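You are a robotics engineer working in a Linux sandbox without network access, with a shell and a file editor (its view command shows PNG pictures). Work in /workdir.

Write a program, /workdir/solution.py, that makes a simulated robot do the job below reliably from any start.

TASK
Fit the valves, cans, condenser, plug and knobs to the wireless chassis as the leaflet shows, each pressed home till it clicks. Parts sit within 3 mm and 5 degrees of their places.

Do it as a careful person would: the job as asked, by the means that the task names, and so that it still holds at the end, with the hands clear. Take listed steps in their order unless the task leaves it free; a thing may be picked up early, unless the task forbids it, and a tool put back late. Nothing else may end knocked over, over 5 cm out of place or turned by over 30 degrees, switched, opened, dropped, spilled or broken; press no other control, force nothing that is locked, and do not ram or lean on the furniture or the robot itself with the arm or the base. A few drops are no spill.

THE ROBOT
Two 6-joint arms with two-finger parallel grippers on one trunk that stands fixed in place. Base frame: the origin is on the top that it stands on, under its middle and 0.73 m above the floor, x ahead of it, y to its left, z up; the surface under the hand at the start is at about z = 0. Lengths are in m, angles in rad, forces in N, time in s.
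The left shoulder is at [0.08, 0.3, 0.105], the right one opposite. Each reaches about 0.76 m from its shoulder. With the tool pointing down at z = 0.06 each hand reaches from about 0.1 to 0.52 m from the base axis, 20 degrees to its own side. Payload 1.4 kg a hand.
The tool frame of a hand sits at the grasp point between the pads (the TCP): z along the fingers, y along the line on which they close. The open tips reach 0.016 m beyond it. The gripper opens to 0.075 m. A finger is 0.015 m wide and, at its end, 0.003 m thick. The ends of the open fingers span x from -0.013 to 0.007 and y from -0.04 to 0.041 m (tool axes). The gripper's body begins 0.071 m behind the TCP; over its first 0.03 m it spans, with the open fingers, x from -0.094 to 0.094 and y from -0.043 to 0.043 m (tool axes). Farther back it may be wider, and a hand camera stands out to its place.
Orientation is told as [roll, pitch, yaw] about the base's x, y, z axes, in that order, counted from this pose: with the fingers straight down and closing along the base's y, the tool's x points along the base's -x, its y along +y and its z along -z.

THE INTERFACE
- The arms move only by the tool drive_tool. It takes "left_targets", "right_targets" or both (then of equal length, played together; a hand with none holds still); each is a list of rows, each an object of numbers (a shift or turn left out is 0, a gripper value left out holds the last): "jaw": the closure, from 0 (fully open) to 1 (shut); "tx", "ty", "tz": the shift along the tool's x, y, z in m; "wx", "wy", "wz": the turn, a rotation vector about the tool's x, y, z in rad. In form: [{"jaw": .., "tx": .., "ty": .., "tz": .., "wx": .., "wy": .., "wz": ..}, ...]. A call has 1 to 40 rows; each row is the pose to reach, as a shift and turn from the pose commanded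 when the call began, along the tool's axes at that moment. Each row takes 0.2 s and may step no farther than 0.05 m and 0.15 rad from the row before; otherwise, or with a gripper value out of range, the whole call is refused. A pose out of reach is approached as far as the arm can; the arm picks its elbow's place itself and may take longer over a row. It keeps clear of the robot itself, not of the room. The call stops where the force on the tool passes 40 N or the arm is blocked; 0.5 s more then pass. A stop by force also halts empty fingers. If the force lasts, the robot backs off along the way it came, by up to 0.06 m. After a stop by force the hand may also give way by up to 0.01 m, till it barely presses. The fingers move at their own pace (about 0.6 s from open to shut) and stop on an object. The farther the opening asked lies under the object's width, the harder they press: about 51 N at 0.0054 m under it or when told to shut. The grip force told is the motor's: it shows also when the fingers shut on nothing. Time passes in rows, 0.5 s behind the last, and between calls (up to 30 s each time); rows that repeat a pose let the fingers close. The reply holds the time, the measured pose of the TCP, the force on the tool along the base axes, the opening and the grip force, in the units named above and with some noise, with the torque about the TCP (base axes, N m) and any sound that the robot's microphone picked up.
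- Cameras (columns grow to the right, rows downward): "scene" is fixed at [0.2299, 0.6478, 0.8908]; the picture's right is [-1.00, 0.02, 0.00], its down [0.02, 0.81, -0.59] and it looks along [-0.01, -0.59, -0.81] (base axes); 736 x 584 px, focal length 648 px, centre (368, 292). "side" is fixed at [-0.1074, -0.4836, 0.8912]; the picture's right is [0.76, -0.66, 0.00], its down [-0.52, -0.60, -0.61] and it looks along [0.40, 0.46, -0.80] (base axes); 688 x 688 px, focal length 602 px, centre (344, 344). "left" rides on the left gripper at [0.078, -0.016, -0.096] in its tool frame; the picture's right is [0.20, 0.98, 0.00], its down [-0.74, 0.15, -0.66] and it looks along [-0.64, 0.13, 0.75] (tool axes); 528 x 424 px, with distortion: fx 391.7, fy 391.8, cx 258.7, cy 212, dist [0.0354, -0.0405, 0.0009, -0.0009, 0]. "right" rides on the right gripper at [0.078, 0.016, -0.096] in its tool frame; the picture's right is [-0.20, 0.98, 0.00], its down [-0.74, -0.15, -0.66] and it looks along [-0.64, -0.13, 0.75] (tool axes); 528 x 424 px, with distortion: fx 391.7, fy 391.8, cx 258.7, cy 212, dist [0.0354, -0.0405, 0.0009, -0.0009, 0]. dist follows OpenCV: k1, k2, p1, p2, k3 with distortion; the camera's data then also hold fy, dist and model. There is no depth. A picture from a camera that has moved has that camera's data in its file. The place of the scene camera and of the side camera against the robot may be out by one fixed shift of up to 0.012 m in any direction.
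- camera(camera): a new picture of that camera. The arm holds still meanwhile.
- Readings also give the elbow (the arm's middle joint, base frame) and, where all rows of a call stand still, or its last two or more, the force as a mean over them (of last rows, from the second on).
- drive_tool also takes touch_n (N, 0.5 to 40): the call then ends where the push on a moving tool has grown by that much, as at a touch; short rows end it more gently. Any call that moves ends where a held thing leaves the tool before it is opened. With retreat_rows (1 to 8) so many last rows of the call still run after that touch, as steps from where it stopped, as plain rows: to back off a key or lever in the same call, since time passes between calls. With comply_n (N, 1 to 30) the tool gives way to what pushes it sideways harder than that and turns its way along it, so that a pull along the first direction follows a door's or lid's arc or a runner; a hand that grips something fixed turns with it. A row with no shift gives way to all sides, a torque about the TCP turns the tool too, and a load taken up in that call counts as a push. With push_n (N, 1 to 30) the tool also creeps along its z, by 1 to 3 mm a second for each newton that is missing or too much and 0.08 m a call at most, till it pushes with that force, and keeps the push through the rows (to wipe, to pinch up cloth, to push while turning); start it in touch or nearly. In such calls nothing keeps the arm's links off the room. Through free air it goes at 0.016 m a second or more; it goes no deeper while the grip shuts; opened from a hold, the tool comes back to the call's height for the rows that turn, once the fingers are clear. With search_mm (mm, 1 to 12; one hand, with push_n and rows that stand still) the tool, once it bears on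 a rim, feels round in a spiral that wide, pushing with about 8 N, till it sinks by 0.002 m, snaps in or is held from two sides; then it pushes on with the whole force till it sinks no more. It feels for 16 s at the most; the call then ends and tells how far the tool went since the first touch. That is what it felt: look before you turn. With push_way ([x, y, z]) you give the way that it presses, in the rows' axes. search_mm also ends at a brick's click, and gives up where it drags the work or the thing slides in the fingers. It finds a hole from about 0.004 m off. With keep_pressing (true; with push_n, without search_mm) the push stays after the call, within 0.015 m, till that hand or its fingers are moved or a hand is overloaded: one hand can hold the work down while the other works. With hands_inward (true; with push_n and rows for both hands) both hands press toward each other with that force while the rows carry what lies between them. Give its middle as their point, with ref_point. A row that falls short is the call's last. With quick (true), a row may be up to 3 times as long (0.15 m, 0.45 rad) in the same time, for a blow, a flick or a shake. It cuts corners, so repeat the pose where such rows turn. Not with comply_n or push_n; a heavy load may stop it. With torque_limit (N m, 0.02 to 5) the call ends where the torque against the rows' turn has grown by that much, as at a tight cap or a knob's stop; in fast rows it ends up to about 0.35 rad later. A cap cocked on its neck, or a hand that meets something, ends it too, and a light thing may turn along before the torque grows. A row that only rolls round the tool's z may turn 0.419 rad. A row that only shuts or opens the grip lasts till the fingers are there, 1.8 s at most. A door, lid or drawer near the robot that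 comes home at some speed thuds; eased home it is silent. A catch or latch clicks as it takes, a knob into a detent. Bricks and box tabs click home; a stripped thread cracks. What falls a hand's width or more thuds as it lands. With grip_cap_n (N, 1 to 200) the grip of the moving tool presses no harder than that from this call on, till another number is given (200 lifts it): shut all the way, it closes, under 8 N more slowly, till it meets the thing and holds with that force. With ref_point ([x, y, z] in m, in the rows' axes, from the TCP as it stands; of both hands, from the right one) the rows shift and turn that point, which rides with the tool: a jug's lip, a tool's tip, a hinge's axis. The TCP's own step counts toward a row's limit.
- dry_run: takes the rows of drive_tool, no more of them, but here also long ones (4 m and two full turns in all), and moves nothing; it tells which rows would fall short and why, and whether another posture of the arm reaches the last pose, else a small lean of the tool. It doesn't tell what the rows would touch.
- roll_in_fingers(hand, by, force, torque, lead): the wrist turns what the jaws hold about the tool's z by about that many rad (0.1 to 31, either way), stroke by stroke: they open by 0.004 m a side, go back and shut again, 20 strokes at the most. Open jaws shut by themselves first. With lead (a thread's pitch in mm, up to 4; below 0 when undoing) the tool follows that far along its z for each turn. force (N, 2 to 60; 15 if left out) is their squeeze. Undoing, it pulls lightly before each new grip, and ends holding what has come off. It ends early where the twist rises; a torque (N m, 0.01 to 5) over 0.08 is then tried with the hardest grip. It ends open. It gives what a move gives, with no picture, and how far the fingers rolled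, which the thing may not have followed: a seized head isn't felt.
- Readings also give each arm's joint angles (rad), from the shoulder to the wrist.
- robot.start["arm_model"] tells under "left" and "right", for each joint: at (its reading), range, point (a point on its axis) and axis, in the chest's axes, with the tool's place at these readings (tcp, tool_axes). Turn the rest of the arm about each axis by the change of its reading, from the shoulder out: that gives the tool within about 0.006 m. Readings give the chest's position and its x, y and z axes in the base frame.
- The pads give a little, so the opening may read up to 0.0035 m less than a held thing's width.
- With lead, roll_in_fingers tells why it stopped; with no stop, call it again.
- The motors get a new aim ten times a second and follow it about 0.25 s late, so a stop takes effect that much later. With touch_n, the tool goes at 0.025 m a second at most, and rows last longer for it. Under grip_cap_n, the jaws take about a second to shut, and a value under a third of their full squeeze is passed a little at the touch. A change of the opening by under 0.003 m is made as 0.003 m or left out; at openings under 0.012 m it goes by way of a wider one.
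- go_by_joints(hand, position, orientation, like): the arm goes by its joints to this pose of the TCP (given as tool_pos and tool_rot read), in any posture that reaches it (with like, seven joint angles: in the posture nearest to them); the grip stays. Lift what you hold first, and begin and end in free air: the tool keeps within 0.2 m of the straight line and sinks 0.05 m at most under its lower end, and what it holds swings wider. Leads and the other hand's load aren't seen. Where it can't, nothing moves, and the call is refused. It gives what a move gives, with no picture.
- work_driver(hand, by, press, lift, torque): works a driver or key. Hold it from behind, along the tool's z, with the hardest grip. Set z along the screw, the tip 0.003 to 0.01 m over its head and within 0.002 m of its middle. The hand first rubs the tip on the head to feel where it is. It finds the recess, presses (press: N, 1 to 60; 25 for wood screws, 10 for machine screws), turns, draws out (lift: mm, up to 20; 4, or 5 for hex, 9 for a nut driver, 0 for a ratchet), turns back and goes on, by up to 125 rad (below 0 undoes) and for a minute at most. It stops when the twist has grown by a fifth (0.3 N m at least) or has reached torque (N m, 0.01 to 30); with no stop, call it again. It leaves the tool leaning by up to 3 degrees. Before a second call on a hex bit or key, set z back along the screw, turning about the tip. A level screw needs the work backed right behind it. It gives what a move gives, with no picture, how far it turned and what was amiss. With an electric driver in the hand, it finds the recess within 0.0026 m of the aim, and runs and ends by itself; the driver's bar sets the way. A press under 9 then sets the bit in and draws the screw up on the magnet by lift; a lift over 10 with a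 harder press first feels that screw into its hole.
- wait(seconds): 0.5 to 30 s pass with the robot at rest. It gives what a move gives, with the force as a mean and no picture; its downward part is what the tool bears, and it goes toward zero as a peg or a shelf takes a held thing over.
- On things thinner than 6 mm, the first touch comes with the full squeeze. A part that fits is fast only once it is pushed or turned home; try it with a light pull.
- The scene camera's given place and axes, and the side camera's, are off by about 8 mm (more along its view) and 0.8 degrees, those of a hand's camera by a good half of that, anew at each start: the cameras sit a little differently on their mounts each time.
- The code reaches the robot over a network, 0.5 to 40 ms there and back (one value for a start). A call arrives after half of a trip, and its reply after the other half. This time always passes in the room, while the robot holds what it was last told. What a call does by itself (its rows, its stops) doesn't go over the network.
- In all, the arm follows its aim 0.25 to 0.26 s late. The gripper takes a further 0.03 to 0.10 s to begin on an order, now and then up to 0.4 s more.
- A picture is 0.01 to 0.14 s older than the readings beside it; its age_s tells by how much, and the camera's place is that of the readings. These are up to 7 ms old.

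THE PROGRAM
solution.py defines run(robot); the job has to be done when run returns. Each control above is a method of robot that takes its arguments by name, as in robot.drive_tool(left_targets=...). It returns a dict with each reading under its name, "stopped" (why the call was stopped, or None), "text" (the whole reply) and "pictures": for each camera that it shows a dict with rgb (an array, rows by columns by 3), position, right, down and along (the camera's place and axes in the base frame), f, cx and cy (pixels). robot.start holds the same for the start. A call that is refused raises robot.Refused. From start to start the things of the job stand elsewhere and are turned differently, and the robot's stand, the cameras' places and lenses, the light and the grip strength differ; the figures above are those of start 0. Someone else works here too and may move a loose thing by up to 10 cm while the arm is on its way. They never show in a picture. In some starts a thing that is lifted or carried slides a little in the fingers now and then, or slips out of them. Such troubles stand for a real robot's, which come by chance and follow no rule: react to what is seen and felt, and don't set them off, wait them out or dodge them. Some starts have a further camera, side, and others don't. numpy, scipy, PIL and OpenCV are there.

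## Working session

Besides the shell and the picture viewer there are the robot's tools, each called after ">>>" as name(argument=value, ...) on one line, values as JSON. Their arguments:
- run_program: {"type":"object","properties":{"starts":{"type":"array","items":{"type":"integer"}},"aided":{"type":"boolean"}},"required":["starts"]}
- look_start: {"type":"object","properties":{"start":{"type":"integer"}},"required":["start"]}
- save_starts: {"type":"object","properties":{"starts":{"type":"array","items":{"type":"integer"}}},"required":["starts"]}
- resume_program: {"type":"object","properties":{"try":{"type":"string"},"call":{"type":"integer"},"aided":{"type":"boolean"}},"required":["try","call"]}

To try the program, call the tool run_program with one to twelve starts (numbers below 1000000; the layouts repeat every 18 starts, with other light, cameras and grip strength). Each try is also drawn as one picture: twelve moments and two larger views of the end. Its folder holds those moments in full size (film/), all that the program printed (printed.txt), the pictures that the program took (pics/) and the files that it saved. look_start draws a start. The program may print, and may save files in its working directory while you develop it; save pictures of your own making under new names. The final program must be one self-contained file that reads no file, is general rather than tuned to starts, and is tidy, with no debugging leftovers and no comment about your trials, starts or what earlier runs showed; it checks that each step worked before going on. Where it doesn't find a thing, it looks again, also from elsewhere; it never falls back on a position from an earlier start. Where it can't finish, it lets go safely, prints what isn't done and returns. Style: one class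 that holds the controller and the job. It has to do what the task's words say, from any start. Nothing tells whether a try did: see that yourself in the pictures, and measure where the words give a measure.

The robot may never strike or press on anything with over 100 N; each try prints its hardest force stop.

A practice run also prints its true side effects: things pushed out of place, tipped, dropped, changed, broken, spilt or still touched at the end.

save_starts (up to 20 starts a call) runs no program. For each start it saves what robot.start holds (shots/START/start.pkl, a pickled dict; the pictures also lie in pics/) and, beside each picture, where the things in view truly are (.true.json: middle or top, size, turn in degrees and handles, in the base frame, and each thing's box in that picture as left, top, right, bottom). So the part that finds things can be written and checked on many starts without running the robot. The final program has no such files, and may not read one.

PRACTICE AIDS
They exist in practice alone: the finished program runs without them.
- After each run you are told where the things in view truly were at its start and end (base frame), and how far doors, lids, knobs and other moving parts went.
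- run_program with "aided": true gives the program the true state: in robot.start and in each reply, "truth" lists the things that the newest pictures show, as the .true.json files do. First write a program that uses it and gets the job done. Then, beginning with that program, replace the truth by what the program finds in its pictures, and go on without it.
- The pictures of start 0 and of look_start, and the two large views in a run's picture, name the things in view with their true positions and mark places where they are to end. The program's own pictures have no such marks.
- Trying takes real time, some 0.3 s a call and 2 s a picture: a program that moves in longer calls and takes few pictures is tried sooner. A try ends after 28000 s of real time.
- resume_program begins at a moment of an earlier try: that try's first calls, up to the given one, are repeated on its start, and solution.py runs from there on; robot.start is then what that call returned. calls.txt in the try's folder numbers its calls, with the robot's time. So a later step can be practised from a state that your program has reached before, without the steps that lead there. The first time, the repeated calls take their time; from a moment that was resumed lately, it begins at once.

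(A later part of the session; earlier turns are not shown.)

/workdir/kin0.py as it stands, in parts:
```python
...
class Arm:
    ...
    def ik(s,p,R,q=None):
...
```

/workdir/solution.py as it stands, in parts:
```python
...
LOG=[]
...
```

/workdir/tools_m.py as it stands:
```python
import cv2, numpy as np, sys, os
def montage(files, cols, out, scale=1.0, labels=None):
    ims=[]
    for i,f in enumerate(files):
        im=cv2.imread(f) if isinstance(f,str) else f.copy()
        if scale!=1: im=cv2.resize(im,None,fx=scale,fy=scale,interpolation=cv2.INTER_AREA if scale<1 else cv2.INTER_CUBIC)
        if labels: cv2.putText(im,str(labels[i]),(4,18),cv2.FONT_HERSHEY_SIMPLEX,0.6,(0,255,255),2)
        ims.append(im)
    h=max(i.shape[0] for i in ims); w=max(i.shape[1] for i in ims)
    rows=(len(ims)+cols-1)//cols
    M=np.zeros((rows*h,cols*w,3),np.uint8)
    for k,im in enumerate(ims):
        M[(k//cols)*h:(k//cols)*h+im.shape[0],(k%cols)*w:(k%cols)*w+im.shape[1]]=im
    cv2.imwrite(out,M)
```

>>> run_program(starts=[0], aided=true)

```text
start 0: the program ran to its end; ended at 223 s after 220 calls; force stops 0; side effects: none; picture: runs/004_start0/film.png
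truly, at the start (base frame, m): wireless chassis middle [0.33, 0.005, 0.04], turned -90.0 degrees; red valve middle [0.143, 0.346, 0.016], turned 139.0 degrees; gold valve middle [0.366, 0.211, 0.027], turned 35.0 degrees; grey valve middle [0.429, 0.383, 0.015], turned 86.0 degrees; slim glass valve middle [0.286, 0.193, 0.024], turned 128.0 degrees; fat glass valve middle [0.327, 0.369, 0.02], turned 83.0 degrees; screening can middle [0.413, -0.188, 0.029], turned 137.0 degrees; screening can middle [0.563, -0.345, 0.019], turned 152.0 degrees; blue condenser middle [0.415, -0.337, 0.04], turned -90.0 degrees; brown knob middle [0.263, -0.352, 0.02], turned 45.0 degrees; cream knob middle [0.303, -0.2, 0.02], turned -92.0 degrees; brown knob middle [0.243, -0.27, 0.02], turned -9.0 degrees; black voltage plug middle [0.342, -0.284, 0.017], turned -73.0 degrees; valve board middle [0.34, 0.27, 0.01], turned -90.0 degrees; knob board middle [0.34, -0.275, 0.011], turned -90.0 degrees; checked cloth middle [0.33, 0.477, 0.022], its own corners [[0.297, 0.388, 0.001], [0.413, 0.452, 0.001], [0.427, 0.48, 0.001], [0.192, 0.529, 0.001]], 28% lying open
truly, at the end (base frame, m): wireless chassis middle [0.33, 0.005, 0.04], turned -90.0 degrees; red valve middle [0.143, 0.346, 0.016], turned 139.0 degrees; gold valve middle [0.366, 0.211, 0.027], turned 35.0 degrees; grey valve middle [0.429, 0.383, 0.015], turned 86.0 degrees; slim glass valve middle [0.286, 0.193, 0.024], turned 128.0 degrees; fat glass valve middle [0.327, 0.369, 0.02], turned 83.0 degrees; screening can middle [0.413, -0.188, 0.029], turned 137.0 degrees; screening can middle [0.563, -0.345, 0.019], turned 152.0 degrees; blue condenser middle [0.415, -0.337, 0.04], turned -90.0 degrees; brown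 knob middle [0.263, -0.352, 0.02], turned 45.0 degrees; brown knob middle [0.243, -0.27, 0.02], turned -9.0 degrees; black voltage plug middle [0.342, -0.284, 0.017], turned -73.0 degrees; knob board middle [0.34, -0.275, 0.011], turned -90.0 degrees; yellow shirt middle [0.317, -0.479, 0.024], its own corners (two of the hem, then the upper outer ends) [[0.221, -0.466, 0.005], [0.403, -0.391, 0.003], [0.36, -0.454, 0.008], [0.323, -0.534, 0.003]], the middle of its top edge [0.293, -0.413, 0.001], 20% lying open; valve board middle [0.34, 0.27, 0.01], turned -90.0 degrees; wireless leaflet middle [0.583, 0.061, 0.133], turned -94.0 degrees
```

```bash
cd /workdir; cat > tmp/t2.py <<'EOF'
import sys; sys.path.insert(0,'/workdir')
from kin0 import *
import pickle
np.set_printoptions(precision=0,suppress=True,linewidth=200)
L=pickle.load(open('/workdir/runs/004_start0/log.pkl','rb'))
st=L[0][2]; a=Arm(st['arm_model']['left'],np.array(st['chest position']))
idx=[0,1,3,4,5,6]
out=[]
for n,(k,kw,r) in enumerate(L[2:]):
    qc=a.ik(*kw['cmd'])[0]; q=np.array(r['left_joint angles'])[idx]
    out.append((k,r['time_s'],qc,q,r['left_force']))
for k,t,qc,q,F in out[:9]: print(k,t,(qc-q)*1000,F)
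for j in range(6):
    S=out[9+20*j:29+20*j]
    print(j,'cmd',np.array([s[2][j]-S[0][2][j] for s in S])*1000); print('  err',np.array([s[2][j]-s[3][j] for s in S])*1000)
print([s[1] for s in S])
for i in range(129,129+45,3):
    print(out[i][1],(out[i][2]-out[i-1][2])*1000,(out[i][2]-out[i][3])*1000,(out[i+1][2]-out[i+1][3])*1000,(out[i+2][2]-out[i+2][3])*1000,out[i][4],out[i+2][4])
EOF
python3 tmp/t2.py
```

```text
go 2.2 [  6.   6.  23. -27.  24.  16.] [0.1, 0.6, 3.1]
wait 3.2 [  3.   8.  13. -13.  10.  11.] [0.4, -0.2, 3.2]
wait 4.2 [  3.   8.  13. -13.  10.  11.] [2.1, 0.1, 2.8]
wait 5.2 [  3.   8.  11. -13.  10.  11.] [1.1, -0.9, 2.4]
wait 6.2 [  3.   6.  11. -13.  10.  11.] [1.1, -0.5, 2.7]
wait 7.2 [  3.   6.  11. -13.  10.  11.] [0.6, 0.7, 2.9]
wait 8.2 [  3.   6.  11. -13.  10.  11.] [0.9, 0.4, 2.7]
wait 11.7 [  3.   6.   9. -13.  10.  11.] [-0.3, 0.3, 2.9]
wait 22.2 [  3.   6.   8. -13.  10.  11.] [1.0, 0.9, 1.6]
0 cmd [  0.   8.  16.  24.  32.  40.  32.  24.  16.   8.   0.  -8. -16. -24. -32. -40. -32. -24. -16.  -8.]
  err [  7.   8.   9.   5.  10.   5.  -1.  -5.  -8.  -9. -10.  -9.  -9.  -8. -11.  -5.  -2.   6.   7.   8.]
1 cmd [  0.   8.  16.  24.  32.  40.  32.  24.  16.   8.   0.  -8. -16. -24. -32. -40. -32. -24. -16.  -8.]
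  err [ 12.  17.  14.  17.  16.  19.  11.   3.  -5. -11. -19. -18. -25. -17. -23. -17.  -9.  -1.   5.   9.]
2 cmd [  0.   8.  16.  24.  32.  40.  32.  24.  16.   8.   0.  -8. -16. -24. -32. -40. -32. -24. -16.  -8.]
  err [ 14.  22.  21.  17.  20.  15.   6.  -2.  -9. -11.  -9. -13. -14. -15. -13. -14.  -6.   2.  10.  18.]
3 cmd [   0.   20.   40.   60.   80.  100.   80.   60.   40.   20.    0.  -20.  -40.  -60.  -80. -100.  -80.  -60.  -40.  -20.]
  err [ 10.  16.  17.  20.  19.  18.  -4. -19. -25. -24. -28. -24. -26. -27. -28. -27.  -1.  17.  19.  18.]
4 cmd [   0.   20.   40.   60.   80.  100.   80.   60.   40.   20.    0.  -20.  -40.  -60.  -80. -100.  -80.  -60.  -40.  -20.]
  err [ 18.  15.  16.  17.  18.  19.  -3. -18. -19. -18. -20. -18. -22. -19. -15. -19.   4.  14.  15.  15.]
5 cmd [   0.   20.   40.   60.   80.  100.   80.   60.   40.   20.    0.  -20.  -40.  -60.  -80. -100.  -80.  -60.  -40.  -20.]
  err [  8.  13.  15.  13.  13.  16.  -9. -17. -13. -13. -11. -12. -11. -10. -16. -11.  12.  17.  14.  16.]
[95.6, 96.3, 97.0, 97.9, 98.6, 99.4, 100.1, 100.8, 101.5, 102.3, 103.1, 103.8, 104.5, 105.2, 105.9, 106.6, 107.3, 108.0, 108.8, 109.5]
110.6 [ 13. -13.  64.  10. -80. 108.] [  4.  -9.  19.   7. -21.  16.] [  4.  -9.  17.   7. -12.   4.] [  4.  -9.  17.   7. -12.   4.] [3.2, -0.9, 2.5] [3.1, -0.3, 2.8]
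114.2 [ 118.  108. -134. -137.  -13.  -96.] [  5.  16. -17. -30. -13. -22.] [  4.  14. -14. -27. -13. -12.] [  4.  14. -14. -27. -13. -12.] [-4.0, 2.5, -3.3] [-4.1, 3.5, -3.5]
117.8 [-363. -117.  -54.   53.   12. -107.] [ -5.  -9. -14.  14. -11. -18.] [  2.  -9. -13.   9.  -7.  -4.] [  2.  -9. -13.   9.  -7.  -4.] [-0.4, 0.2, -3.7] [-0.9, -1.4, -2.8]
121.7 [274. 126. 112. 210. -18. 200.] [ 11.  16.   8.  22. -13.  22.] [  9.  16.   8.  15. -11.   6.] [  7.  16.   8.  15. -11.   6.] [0.3, 0.2, 1.7] [0.5, 1.1, 1.9]
125.3 [  49.  -95.  -61. -229.   31.  -39.] [  2. -18.  -0. -48.  13. -21.] [  2. -16.  -0. -28.  11. -17.] [  0. -16.  -0. -28.  11. -17.] [0.2, 0.8, -2.0] [0.1, 0.3, -2.2]
128.9 [-191.  -30.   58.  146.  101.   41.] [-20. -12.  18.  17.  13.   4.] [-14.  -8.  16.   3.   7.   2.] [-14.  -8.  16.   3.   7.   2.] [4.0, -1.7, 2.6] [2.8, -1.5, 3.0]
132.8 [  36.    8.   94.   95. -221.  348.] [  3.  -2.  19.   7. -23.  20.] [  0.  -2.  16.   7. -18.   3.] [  0.  -2.  14.   7. -18.   3.] [1.9, 0.9, 2.3] [3.1, 1.4, 2.9]
136.4 [ 200.   91.  -52. -181.  408.  134.] [ 11.  12. -19. -29.  55.  20.] [  9.  12. -15. -21.  15.   9.] [  9.  12. -15. -21.  15.   9.] [-3.3, 2.0, -3.8] [-2.7, 2.9, -3.3]
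140.2 [  46.   53.    9.  -89. -219. -391.] [  8.  13.  -4. -22. -24. -39.] [  8.  13.  -4. -19. -10.  -8.] [  8.  13.  -2. -19. -10.  -8.] [-1.9, 1.7, -1.5] [-2.6, 2.5, -0.8]
143.9 [-309.  -92.    7.  190. -177. -395.] [ -9. -20.   7.  21. -30. -50.] [ -6. -20.   7.   2. -11. -10.] [ -4. -20.   7.   2. -11. -10.] [1.8, -1.6, -0.8] [1.5, -2.0, -0.6]
147.6 [  85. -156.  131. -119.  227.  121.] [  4. -13.  24. -28.  23.  15.] [  4. -13.  21. -19.  10.   5.] [  4. -13.  21. -19.  10.   5.] [3.7, 0.1, 2.7] [3.6, -0.7, 2.3]
151.2 [ 202.  249. -111. -171.  -42.  283.] [  7.  26. -39. -23. -11.  35.] [  5.  26. -36.  -9. -10.  12.] [  5.  26. -36.  -9. -10.  12.] [-3.4, 2.6, -3.3] [-2.6, 3.6, -2.8]
154.8 [ -58. -194.  119.   88. -107.   75.] [-12. -14.  24.  16. -26.  14.] [ -9. -12.  22.   5. -10.   7.] [ -9. -12.  22.   5. -10.   7.] [2.6, -2.8, 3.4] [2.0, -3.0, 3.0]
158.6 [ -96.  262. -163.   69.   43. -608.] [ -6.  19. -22.  12.  14. -52.] [ -6.  19. -21.   8.  11.  -8.] [ -6.  19. -19.   7.  11.  -8.] [-5.3, 1.2, -3.7] [-4.1, 0.9, -4.0]
163.1 [-133. -137.   39.  193.  -57.  834.] [-10. -18.  25.  11. -14.  41.] [-10. -18.  24.   3. -10.   2.] [-10. -18.  24.   3. -10.   2.] [3.3, -1.4, 2.4] [2.4, -0.9, 1.9]
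```

```bash
cd /workdir; cat > kin.py <<'EOF'
import numpy as np
from scipy.spatial.transform import Rotation as Rot
R0=np.diag([-1.,1.,-1.])
def rpy2R(rpy): return Rot.from_euler('xyz',rpy).as_matrix()@R0
def R2rpy(R): return Rot.from_matrix(R@R0.T).as_euler('xyz')
SIDE={'left':1,'right':-1}
L1,L2,A2,L3,L4,OFF=0.264,np.hypot(0.245,0.06),np.arctan2(0.06,0.245),0.0741,0.166,0.0445
LO=np.array([-2.5,-1.53,0.035,-1.536,-1.536,-2.059]);HI=np.array([2.5,2.059,3.054,1.536,1.536,2.059])
def canon(h,j):
    s=SIDE[h]; return np.array([-s*j[0],j[1],j[3],j[4],s*(j[5]-np.pi/2),-s*j[6]])
def rx(a):
    c,s=np.cos(a),np.sin(a);o=np.zeros_like(c);l=o+1
    return np.stack([l,o,o,o,c,-s,o,s,c],-1).reshape(np.shape(a)+(3,3))
def ry(a):
    c,s=np.cos(a),np.sin(a);o=np.zeros_like(c);l=o+1
    return np.stack([c,o,s,o,l,o,-s,o,c],-1).reshape(np.shape(a)+(3,3))
def rz(a):
    c,s=np.cos(a),np.sin(a);o=np.zeros_like(c);l=o+1
    return np.stack([c,-s,o,s,c,o,o,o,l],-1).reshape(np.shape(a)+(3,3))
def fk(h,q,full=False):
    q=np.asarray(q,float); a,b,c,d,e,f=np.moveaxis(q,-1,0)
    def pt(r,z): return np.stack([0.06+r*np.cos(a),0.3*SIDE[h]+r*np.sin(a),z],-1)
    r1,z1=0.02+L1*np.sin(b),0.105+L1*np.cos(b)
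    r2,z2=r1+L2*np.sin(b+c-A2),z1+L2*np.cos(b+c-A2)
    r3,z3=r2+L3*np.sin(b+c+d),z2+L3*np.cos(b+c+d)
    R=rz(a)@ry(b+c+d-np.pi)@rx(e)@R0@rz(f)
    C=pt(r3,z3); p=C+L4*R[...,2]+OFF*R[...,0]
    return (p,R,pt(r1,z1),pt(r2,z2),C) if full else (p,R)
def ik(h,p,R):
    C=p-L4*R[...,2]-OFF*R[...,0]-np.array([0.06,0.3*SIDE[h],0])
    a=np.arctan2(C[...,1],C[...,0]); M=rz(-a)@R; z=M[...,2]
    e=np.arcsin(np.clip(z[...,1],-1,1)); th=np.pi+np.arctan2(-z[...,0],-z[...,2])
    N=np.swapaxes(ry(th-np.pi)@rx(e)@R0,-1,-2)@M; f=np.arctan2(N[...,1,0],N[...,0,0])
    r=np.hypot(C[...,0],C[...,1])-L3*np.sin(th)-0.02; zz=C[...,2]-L3*np.cos(th)-0.105
    k=(r*r+zz*zz-L1*L1-L2*L2)/(2*L1*L2); g=np.arccos(np.clip(k,-1,1))
    b=np.arctan2(r,zz)-np.arctan2(L2*np.sin(g),L1+L2*np.cos(g)); c=g+A2
    q=np.stack([a,b,c,th-b-c,e,f],-1)
    m=np.minimum(np.minimum(q-LO,HI-q).min(-1),np.where(k<1,g-0.1,-(k-1)-0.1))
    return q,m
def cam_in_tool(h):
    s=SIDE[h]
    Rc=np.array([[0.2*s,0.98,0],[-0.74,0.15*s,-0.66],[-0.64,0.13*s,0.75]]).T
    return np.array([0.078,-0.016*s,-0.096]),Rot.from_matrix(Rc).as_matrix()
EOF
cat > tmp/t3.py <<'EOF'
import sys; sys.path.insert(0,'/workdir')
from kin import *
import pickle
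np.set_printoptions(precision=4,suppress=True,linewidth=200)
L=pickle.load(open('/workdir/runs/004_start0/log.pkl','rb'))
E=[]
for k,kw,r in L:
  for h in SIDE:
    q=canon(h,r[h+'_joint angles']); p,R=fk(h,q)
    E.append(np.r_[R.T@(p-r[h+'_tool_pos']),Rot.from_matrix(R.T@rpy2R(r[h+'_tool_rot'])).as_rotvec()])
    assert np.abs(ik(h,p,R)[0]-q).max()<1e-6
E=np.array(E); print(E[::2].mean(0),E[::2].std(0)); print(E[1::2].mean(0),E[1::2].std(0))
for i in range(0,18,2):
    d=pickle.load(open(f'/workdir/shots/{i}/start.pkl','rb'))
    for h in SIDE:
        c=d['pictures'][h]; R=rpy2R(d[h+'_tool_rot']); p=np.array(d[h+'_tool_pos'])
        pp,RR=fk(h,canon(h,d[h+'_joint angles']))
        print(i,h,R.T@(c['position']-p),R.T@c['along'],R.T@c['right'],c['f'],c['cx'],c['cy'],c['dist'][:2],c['rgb'].shape,(pp-p)*1000)
    print([ (k,d['pictures'][k]['rgb'].shape,d['pictures'][k]['f'],d['pictures'][k]['position']) for k in ('scene','side') if k in d['pictures']])
EOF
python3 tmp/t3.py
```

```text
[ 0.0005  0.     -0.0002 -0.      0.      0.0001] [0.0002 0.0002 0.0002 0.0009 0.0012 0.001 ]
[ 0.0004  0.     -0.0002  0.0004  0.0001  0.0009] [0.0002 0.0002 0.0002 0.0008 0.001  0.001 ]
0 left [ 0.0787 -0.0164 -0.0958] [-0.6426  0.1332  0.7546] [ 0.2029  0.9793 -0.    ] 391.7 258.7 212.0 [ 0.0354 -0.0405] (424, 528, 3) [-0.6407  0.2071  0.5315]
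0 right [ 0.0794  0.0155 -0.0951] [-0.6422 -0.1313  0.7552] [-0.2017  0.9795 -0.0011] 391.7 258.7 212.0 [ 0.0354 -0.0405] (424, 528, 3) [-0.7002 -0.0087 -0.1536]
[('scene', (584, 736, 3), 648.2, array([0.2299, 0.6478, 0.8908])), ('side', (688, 688, 3), 601.8, array([-0.1074, -0.4836,  0.8912]))]
2 left [ 0.0786 -0.0156 -0.0956] [-0.6433  0.1318  0.7543] [0.2019 0.9795 0.0011] 391.7 258.7 212.0 [ 0.0354 -0.0405] (424, 528, 3) [-0.2028  0.4407  0.4517]
2 right [ 0.0782  0.0174 -0.0951] [-0.6424 -0.1338  0.7546] [-0.2039  0.979   0.0001] 391.7 258.7 212.0 [ 0.0354 -0.0405] (424, 528, 3) [-0.7367 -0.203  -0.2285]
[('scene', (584, 736, 3), 802.3, array([-0.0785,  0.7025,  1.1114])), ('side', (688, 688, 3), 761.4, array([ 0.5204, -0.0223,  1.0119]))]
4 left [ 0.0775 -0.0163 -0.096 ] [-0.643   0.1333  0.7541] [0.2046 0.9789 0.0015] 391.7 258.7 212.0 [ 0.0354 -0.0405] (424, 528, 3) [-0.8554 -0.2058  0.3144]
4 right [ 0.0777  0.0155 -0.095 ] [-0.6439 -0.1331  0.7535] [-0.2017  0.9795  0.0006] 391.7 258.7 212.0 [ 0.0354 -0.0405] (424, 528, 3) [-0.7326  0.4415  0.2158]
[('scene', (584, 736, 3), 652.3, array([-0.1115, -0.6705,  0.6431])), ('side', (688, 688, 3), 945.1, array([-1.5837, -1.5082,  1.5612]))]
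6 left [ 0.0781 -0.0159 -0.0961] [-0.6433  0.1336  0.7539] [0.2041 0.979  0.0007] 391.7 258.7 212.0 [ 0.0354 -0.0405] (424, 528, 3) [-0.3641  0.0963  0.1608]
6 right [ 0.0782  0.0168 -0.0955] [-0.644  -0.1335  0.7534] [-0.2028  0.9792  0.    ] 391.7 258.7 212.0 [ 0.0354 -0.0405] (424, 528, 3) [-0.4991  0.0314  0.4045]
[('scene', (584, 736, 3), 802.3, array([0.3042, 0.7654, 1.1417])), ('side', (688, 688, 3), 945.1, array([-0.2105, -0.8986,  1.4539]))]
8 left [ 0.0758 -0.0161 -0.0936] [-0.6427  0.1315  0.7547] [0.2009 0.9796 0.0003] 391.7 258.7 212.0 [ 0.0354 -0.0405] (424, 528, 3) [-0.4472 -0.0711  0.2038]
8 right [ 0.0778  0.0159 -0.0956] [-0.6424 -0.1354  0.7543] [-0.2055  0.9787  0.0005] 391.7 258.7 212.0 [ 0.0354 -0.0405] (424, 528, 3) [-0.1817 -0.1345 -0.0687]
[('scene', (584, 736, 3), 802.3, array([0.4679, 0.8265, 1.15  ])), ('side', (688, 688, 3), 628.3, array([-0.2695,  0.624 ,  0.511 ]))]
10 left [ 0.0785 -0.0165 -0.0962] [-0.6432  0.1342  0.7539] [ 0.204   0.9789 -0.0002] 391.7 258.7 212.0 [ 0.0354 -0.0405] (424, 528, 3) [-0.7069 -0.0623  0.4826]
10 right [ 0.0789  0.0157 -0.0954] [-0.6437 -0.1316  0.754 ] [-0.2014  0.9796 -0.0009] 391.7 258.7 212.0 [ 0.0354 -0.0405] (424, 528, 3) [-0.1677  0.0572 -0.1673]
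[('scene', (584, 736, 3), 703.4, array([0.7964, 0.5018, 0.7333])), ('side', (688, 688, 3), 634.7, array([-0.0385, -0.3169,  0.9014]))]
12 left [ 0.0775 -0.0161 -0.0957] [-0.6432  0.1333  0.754 ] [ 0.2026  0.9793 -0.0004] 391.7 258.7 212.0 [ 0.0354 -0.0405] (424, 528, 3) [-0.4654  0.5533  0.2192]
12 right [ 0.0776  0.0154 -0.0952] [-0.6439 -0.1319  0.7537] [-0.2021  0.9794 -0.0013] 391.7 258.7 212.0 [ 0.0354 -0.0405] (424, 528, 3) [-0.1947  0.1653  0.1955]
[('scene', (584, 736, 3), 802.3, array([-0.2772, -0.675 ,  1.051 ])), ('side', (688, 688, 3), 761.7, array([0.6184, 0.0035, 0.9984]))]
14 left [ 0.0777 -0.0161 -0.0956] [-0.643   0.1344  0.7539] [ 0.2035  0.9791 -0.001 ] 391.7 258.7 212.0 [ 0.0354 -0.0405] (424, 528, 3) [-0.6171  0.0438  0.0173]
14 right [ 0.0777  0.0157 -0.0955] [-0.6437 -0.1319  0.7538] [-0.2027  0.9793 -0.0017] 391.7 258.7 212.0 [ 0.0354 -0.0405] (424, 528, 3) [-0.7128 -0.6733 -0.0898]
[('scene', (584, 736, 3), 802.3, array([-0.278 ,  0.5865,  1.1289])), ('side', (688, 688, 3), 945.1, array([0.2853, 0.7953, 1.1285]))]
16 left [ 0.0788 -0.016  -0.0961] [-0.6419  0.1323  0.7553] [ 0.201   0.9796 -0.0007] 391.7 258.7 212.0 [ 0.0354 -0.0405] (424, 528, 3) [-0.641   0.2061  0.5768]
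16 right [ 0.0784  0.0166 -0.0958] [-0.6416 -0.1345  0.7552] [-0.2043  0.979   0.0007] 391.7 258.7 212.0 [ 0.0354 -0.0405] (424, 528, 3) [-0.6346 -0.223   0.3262]
[('scene', (584, 736, 3), 802.3, array([-0.1924, -0.7414,  1.1778])), ('side', (688, 688, 3), 686.4, array([0.6004, 0.1135, 1.0784]))]
```

```bash
cd /workdir; sed -i 's/0.0741,0.166,0.0445/0.0741,0.1662,0.044/' kin.py; python3 -c "
from tools_m import *
montage([f'shots/{i}/pics/000_left.png' for i in range(1,13)],4,'tmp/m0.png',0.92,list(range(1,13)))
"
```

```text
(no output)
```

View /workdir/tmp/m0.png

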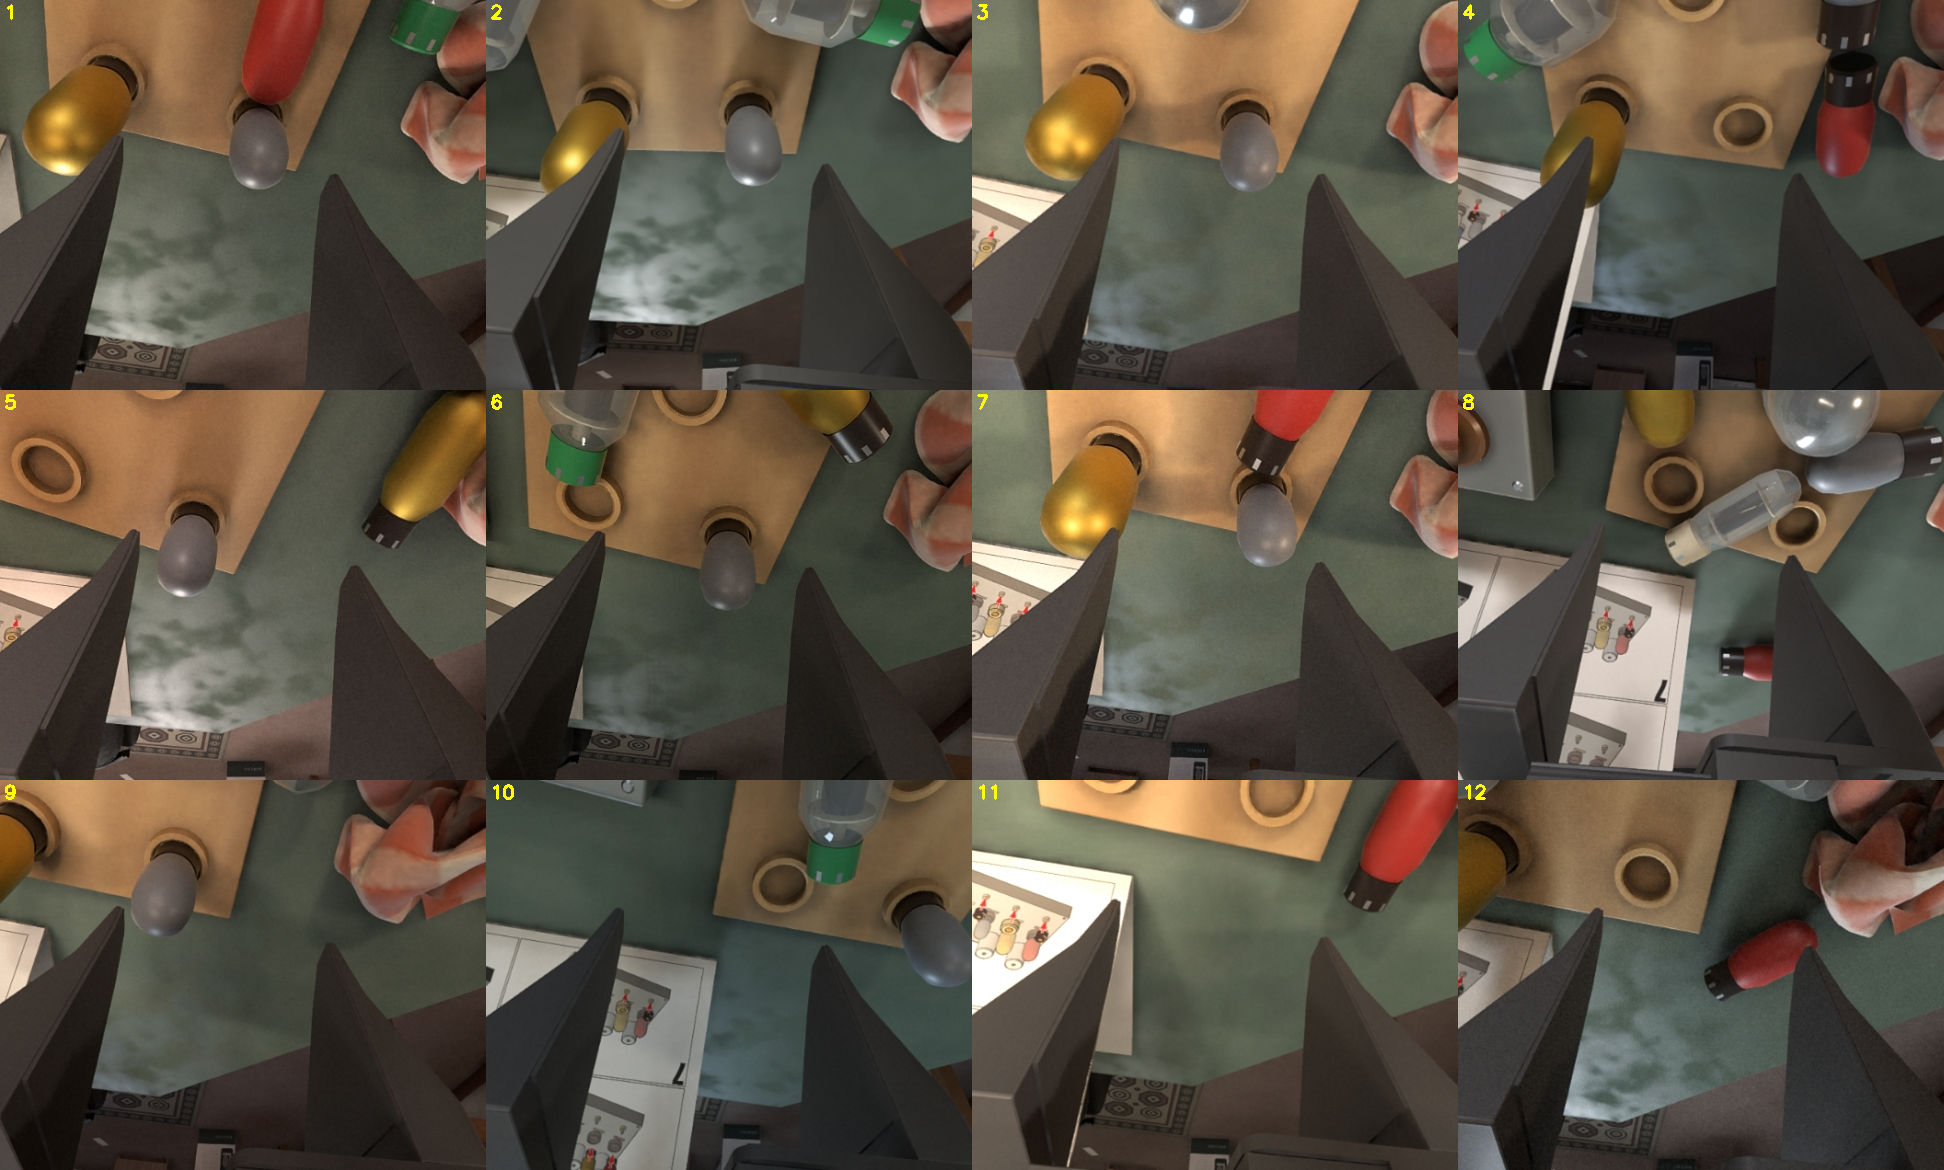

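```bash
cd /workdir; cat > rec.py <<'EOF'
import os,json,time,pickle
class Rec:
    def __init__(s,robot):
        s.robot=robot; s.LOG=[]; s.cmd={}; s.last=robot.start; s.n=0
        s.keep('start',robot.start)
    def keep(s,kind,r,**kw):
        d={k:v for k,v in r.items() if k not in('pictures',)}
        if r.get('pictures'): d['pictures']={c:{k:v for k,v in p.items() if k!='rgb'} for c,p in r['pictures'].items()}
        if 'time_s' in r: s.last=r
        s.LOG.append((kind,kw,d))
    def q(s,h): return canon(h,s.last[h+'_joint angles'])
    def go(s,h,p,R):
        r=s.robot.go_by_joints(hand=h,position=list(map(float,p)),orientation=list(map(float,R2rpy(R))))
        s.cmd[h]=(np.array(p,float),R); s.keep('go',r,h=h,cmd=s.cmd[h]); return r
    def rows(s,h,poses,jaw=None,**kw):
        p0,Rc=s.cmd[h]; rows=[]
        for p,R in poses:
            rows.append(dict(zip(['tx','ty','tz','wx','wy','wz'],map(float,np.r_[Rc.T@(p-p0),Rot.from_matrix(Rc.T@R).as_rotvec()]))))
            if jaw is not None: rows[-1]['jaw']=jaw
        r=s.robot.drive_tool(**{h+'_targets':rows},**kw); s.cmd[h]=poses[-1]; s.keep('drive',r,h=h,cmd=s.cmd[h],kw=kw); return r
    def goq(s,h,q,hold=2,jaw=None):
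        q0=ik(h,*s.cmd[h])[0]
        for n in range(2,200):
            P,R=fk(h,q0+(q-q0)*np.linspace(0,1,n)[:,None])
            if np.linalg.norm(np.diff(P,axis=0),axis=1).max()<0.04 and Rot.from_matrix(np.swapaxes(R[:-1],1,2)@R[1:]).magnitude().max()<0.13: break
        poses=list(zip(P,R))[1:]+[(P[-1],R[-1])]*hold
        while poses:
            r=s.rows(h,poses[:18],jaw); poses=poses[18:]
            if r['stopped']: print('STOP',r['stopped'])
        return r
    def line(s,h,p,R,step=0.02,hold=0,jaw=None,**kw):
        p0,R0_=s.cmd[h]; w=Rot.from_matrix(R0_.T@R).as_rotvec()
        n=int(max(1,np.ceil(max(np.linalg.norm(p-p0)/step,np.linalg.norm(w)/0.12))))
        poses=[(p0+(p-p0)*k/n,R0_@Rot.from_rotvec(w*k/n).as_matrix()) for k in range(1,n+1)]
        return s.rows(h,poses+[poses[-1]]*hold,jaw,**kw)
    def cam(s,c):
        r=s.robot.camera(camera=c); s.keep('cam',r,c=c,q={h:s.q(h) for h in SIDE},op={h:s.last[h+'_opening'] for h in SIDE}); return r
    def save(s): pickle.dump(s.LOG,open('log.pkl','wb'))
EOF
cat kin.py rec.py > solution.py; cat >> solution.py <<'EOF'
def run(robot):
    S=Rec(robot); rng=np.random.default_rng(1)
    park={h:np.array([0.5*SIDE[h],-0.2,1.5,1.3,0,0]) for h in SIDE}
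    for h in SIDE: S.go(h,np.array([0.33,0.3*SIDE[h],0.22]),rpy2R([0,-0.4,0])); S.goq(h,park[h])
    S.cam('scene'); S.cam('side')
    body=np.array([[x,y,z] for x in(-0.094,0.094) for y in (-.045,.045) for z in(-0.071,-0.12)]+[[0,y,0.016] for y in (-.04,.04)]+[[-0.12,0,-0.2]])
    ch=[t for t in robot.start['truth'] if t['name']=='wireless chassis'][0] if isinstance(robot.start['truth'],list) else None
    c=np.array(ch['centre'])
    def ok(h,q):
        p,R=fk(h,q); B=p[...,None,:]+body@np.swapaxes(R,-1,-2)
        return (B[...,2].min(-1)>0.115)&((B[...,0]-0.55*B[...,2]).max(-1)<0.44)&(B[...,0].min(-1)>0.12)&((B[...,1]*SIDE[h]).min(-1)>-0.2)
    for h in SIDE:
        t,Rc=cam_in_tool(h)
        Q=rng.uniform([-1.3,-0.5,0.5,0.2,-1.2,-1.9],[1.3,1.2,2.4,1.45,1.2,1.9],(400000,6))
        p,R=fk(h,Q); cp=p+R@t; d=(R@Rc)@np.array([0,-0.25,1]); k=(0.04-cp[:,2])/d[:,2]; hit=cp+k[:,None]*d
        good=(k>0.1)&(k<0.3)&(np.abs(hit[:,0]-c[0])<0.06)&(np.abs(hit[:,1]-c[1])<0.1)&(d[:,2]<-0.65)
        Q=Q[good]; Q=Q[ok(h,Q)]; print(len(Q))
        q=park[h]; n=0
        for qq in Q:
            if np.abs(qq-q).max()<2.0 and ok(h,q+(qq-q)*np.linspace(0,1,15)[:,None]).all():
                S.goq(h,qq,hold=3); S.cam(h); q=qq; n+=1
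                if n>=24: break
        S.goq(h,np.array([q[0],-0.2,1.3,1.2,0,0])); S.goq(h,park[h])
    # the grippers, seen by one another
    S.goq('left',ik('left',np.array([0.30,0.20,0.25]),rpy2R([0,-0.85,-np.pi/2+0.3]))[0]); 
    print(ik('left',np.array([0.30,0.20,0.25]),rpy2R([0,-0.85,-np.pi/2+0.3])))
    for jaw in (0,1):
      for yaw in (-1.2,-0.3,0.5,1.3,2.4):
        q,m=ik('right',np.array([0.27,-0.10,0.15]),rpy2R([0,0,yaw])); print(m)
        S.goq('right',q,jaw=jaw); S.cam('left')
    S.save()
EOF
python3 -c "
from kin import *
print(ik('left',np.array([0.30,0.20,0.25]),rpy2R([0,-0.85,-np.pi/2+0.3])))
for yaw in (-1.2,-0.3,0.5,1.3,2.4): print(ik('right',np.array([0.27,-0.10,0.15]),rpy2R([0,0,yaw])))
import pickle
L=pickle.load(open('/workdir/runs/004_start0/log.pkl','rb'));print(str(L[0][2]['truth'])[:400])"
```

```text
(array([-0.03992672, -0.2505749 ,  1.64841445,  1.38100756, -0.78707496,
        1.0788788 ]), np.float64(0.1549924377467904))
(array([0.61318613, 0.01871696, 1.70752231, 1.41535338, 0.        ,
       1.81318613]), np.float64(0.12064662015266814))
(array([0.63832888, 0.16288565, 1.54962561, 1.42908139, 0.        ,
       0.93832888]), np.float64(0.10691860951219123))
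(array([0.72687783, 0.23746236, 1.45944416, 1.44468614, 0.        ,
       0.22687783]), np.float64(0.09131385904074651))
(array([ 0.8298069 ,  0.22082829,  1.48005765,  1.44070671,  0.        ,
       -0.4701931 ]), np.float64(0.09529328675149351))
(array([ 0.91278924,  0.07225968,  1.65142221,  1.41791077,  0.        ,
       -1.48721076]), np.float64(0.118089229673906))
[{'name': 'wireless chassis', 'centre': [0.33, 0.005, 0.04], 'size': [0.3, 0.19, 0.08], 'yaw': -90.0, 'tilt': 0, 'foot_top_z': [0.0, 0.08]}, {'name': 'red valve', 'centre': [0.143, 0.346, 0.016], 'size': [0.032, 0.032, 0.078], 'yaw': 139.0, 'tilt': 90, 'foot_top_z': [-0.006, 0.038]}, {'name': 'gold valve', 'centre': [0.366, 0.211, 0.027], 'size': [0.034, 0.034, 0.086], 'yaw': 35.0, 'tilt': 90, 'fo
```

```bash
cd /workdir; sed -i 's/np.array(\[0.30,0.20,0.25\]),rpy2R(\[0,-0.85,-np.pi\/2+0.3\])/np.array([0.28,0.14,0.25]),rpy2R([0,-1.0,-np.pi\/2+0.1])/g' solution.py; python3 -c "
from kin import *
print(ik('left',np.array([0.28,0.14,0.25]),rpy2R([0,-1.0,-np.pi/2+0.1])))"
```

```text
(array([-0.21036447, -0.29156873,  1.75511343,  1.23407657, -0.92941063,
        1.03508783]), np.float64(0.30192342700215824))
```

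>>> run_program(starts=[0], aided=true)

```text
start 0: the program ran to its end; ended at 189 s after 133 calls; force stops 0; side effects: none; picture: runs/005_start0/film.png
truly, at the start (base frame, m): wireless chassis middle [0.33, 0.005, 0.04], turned -90.0 degrees; red valve middle [0.143, 0.346, 0.016], turned 139.0 degrees; gold valve middle [0.366, 0.211, 0.027], turned 35.0 degrees; grey valve middle [0.429, 0.383, 0.015], turned 86.0 degrees; slim glass valve middle [0.286, 0.193, 0.024], turned 128.0 degrees; fat glass valve middle [0.327, 0.369, 0.02], turned 83.0 degrees; screening can middle [0.413, -0.188, 0.029], turned 137.0 degrees; screening can middle [0.563, -0.345, 0.019], turned 152.0 degrees; blue condenser middle [0.415, -0.337, 0.04], turned -90.0 degrees; brown knob middle [0.263, -0.352, 0.02], turned 45.0 degrees; cream knob middle [0.303, -0.2, 0.02], turned -92.0 degrees; brown knob middle [0.243, -0.27, 0.02], turned -9.0 degrees; black voltage plug middle [0.342, -0.284, 0.017], turned -73.0 degrees; valve board middle [0.34, 0.27, 0.01], turned -90.0 degrees; knob board middle [0.34, -0.275, 0.011], turned -90.0 degrees; checked cloth middle [0.33, 0.477, 0.022], its own corners [[0.297, 0.388, 0.001], [0.413, 0.452, 0.001], [0.427, 0.48, 0.001], [0.192, 0.529, 0.001]], 28% lying open
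truly, at the end (base frame, m): wireless chassis middle [0.33, 0.005, 0.04], turned -90.0 degrees; red valve middle [0.143, 0.346, 0.016], turned 139.0 degrees; gold valve middle [0.366, 0.211, 0.027], turned 35.0 degrees; grey valve middle [0.429, 0.383, 0.015], turned 86.0 degrees; slim glass valve middle [0.286, 0.193, 0.024], turned 128.0 degrees; fat glass valve middle [0.327, 0.369, 0.02], turned 83.0 degrees; screening can middle [0.413, -0.188, 0.029], turned 137.0 degrees; screening can middle [0.563, -0.345, 0.019], turned 152.0 degrees; blue condenser middle [0.415, -0.337, 0.04], turned -90.0 degrees; brown knob middle [0.263, -0.352, 0.02], turned 45.0 degrees; cream knob middle [0.303, -0.2, 0.02], turned -92.0 degrees; brown knob middle [0.243, -0.27, 0.02], turned -9.0 degrees; black voltage plug middle [0.342, -0.284, 0.017], turned -73.0 degrees; knob board middle [0.34, -0.275, 0.011], turned -90.0 degrees; valve board middle [0.34, 0.27, 0.01], turned -90.0 degrees; wireless leaflet middle [0.583, 0.061, 0.133], turned -94.0 degrees
388
406
(array([-0.21036447, -0.29156873,  1.75511343,  1.23407657, -0.92941063,
        1.03508783]), np.float64(0.30192342700215824))
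0.12064662015266814
0.10691860951219123
0.09131385904074651
0.09529328675149351
0.118089229673906
0.12064662015266814
0.10691860951219123
0.09131385904074651
0.09529328675149351
0.118089229673906
```

```bash
cd /workdir; python3 -c "
from tools_m import *
import glob
F=sorted(glob.glob('runs/005_start0/pics/*_left.png'))[1:]
print(len(F), [f[-12:-9] for f in F])
montage(F[:24],6,'tmp/m0.png',0.6,[f[-12:-9] for f in F[:24]])
montage(F[24:],4,'tmp/m1.png',0.92,[f[-12:-9] for f in F[24:]])
"; ls runs/005_start0/pics | head -20
```

```text
34 ['009', '012', '014', '016', '019', '021', '023', '026', '030', '032', '034', '037', '039', '042', '044', '046', '050', '052', '055', '057', '060', '062', '064', '067', '137', '139', '142', '144', '146', '150', '152', '154', '157', '159']
000_left.json
000_left.png
000_right.json
000_right.png
000_scene.json
000_scene.png
000_side.json
000_side.png
006_scene.json
006_scene.png
007_side.json
007_side.png
009_left.json
009_left.png
012_left.json
012_left.png
014_left.json
014_left.png
016_left.json
016_left.png
```

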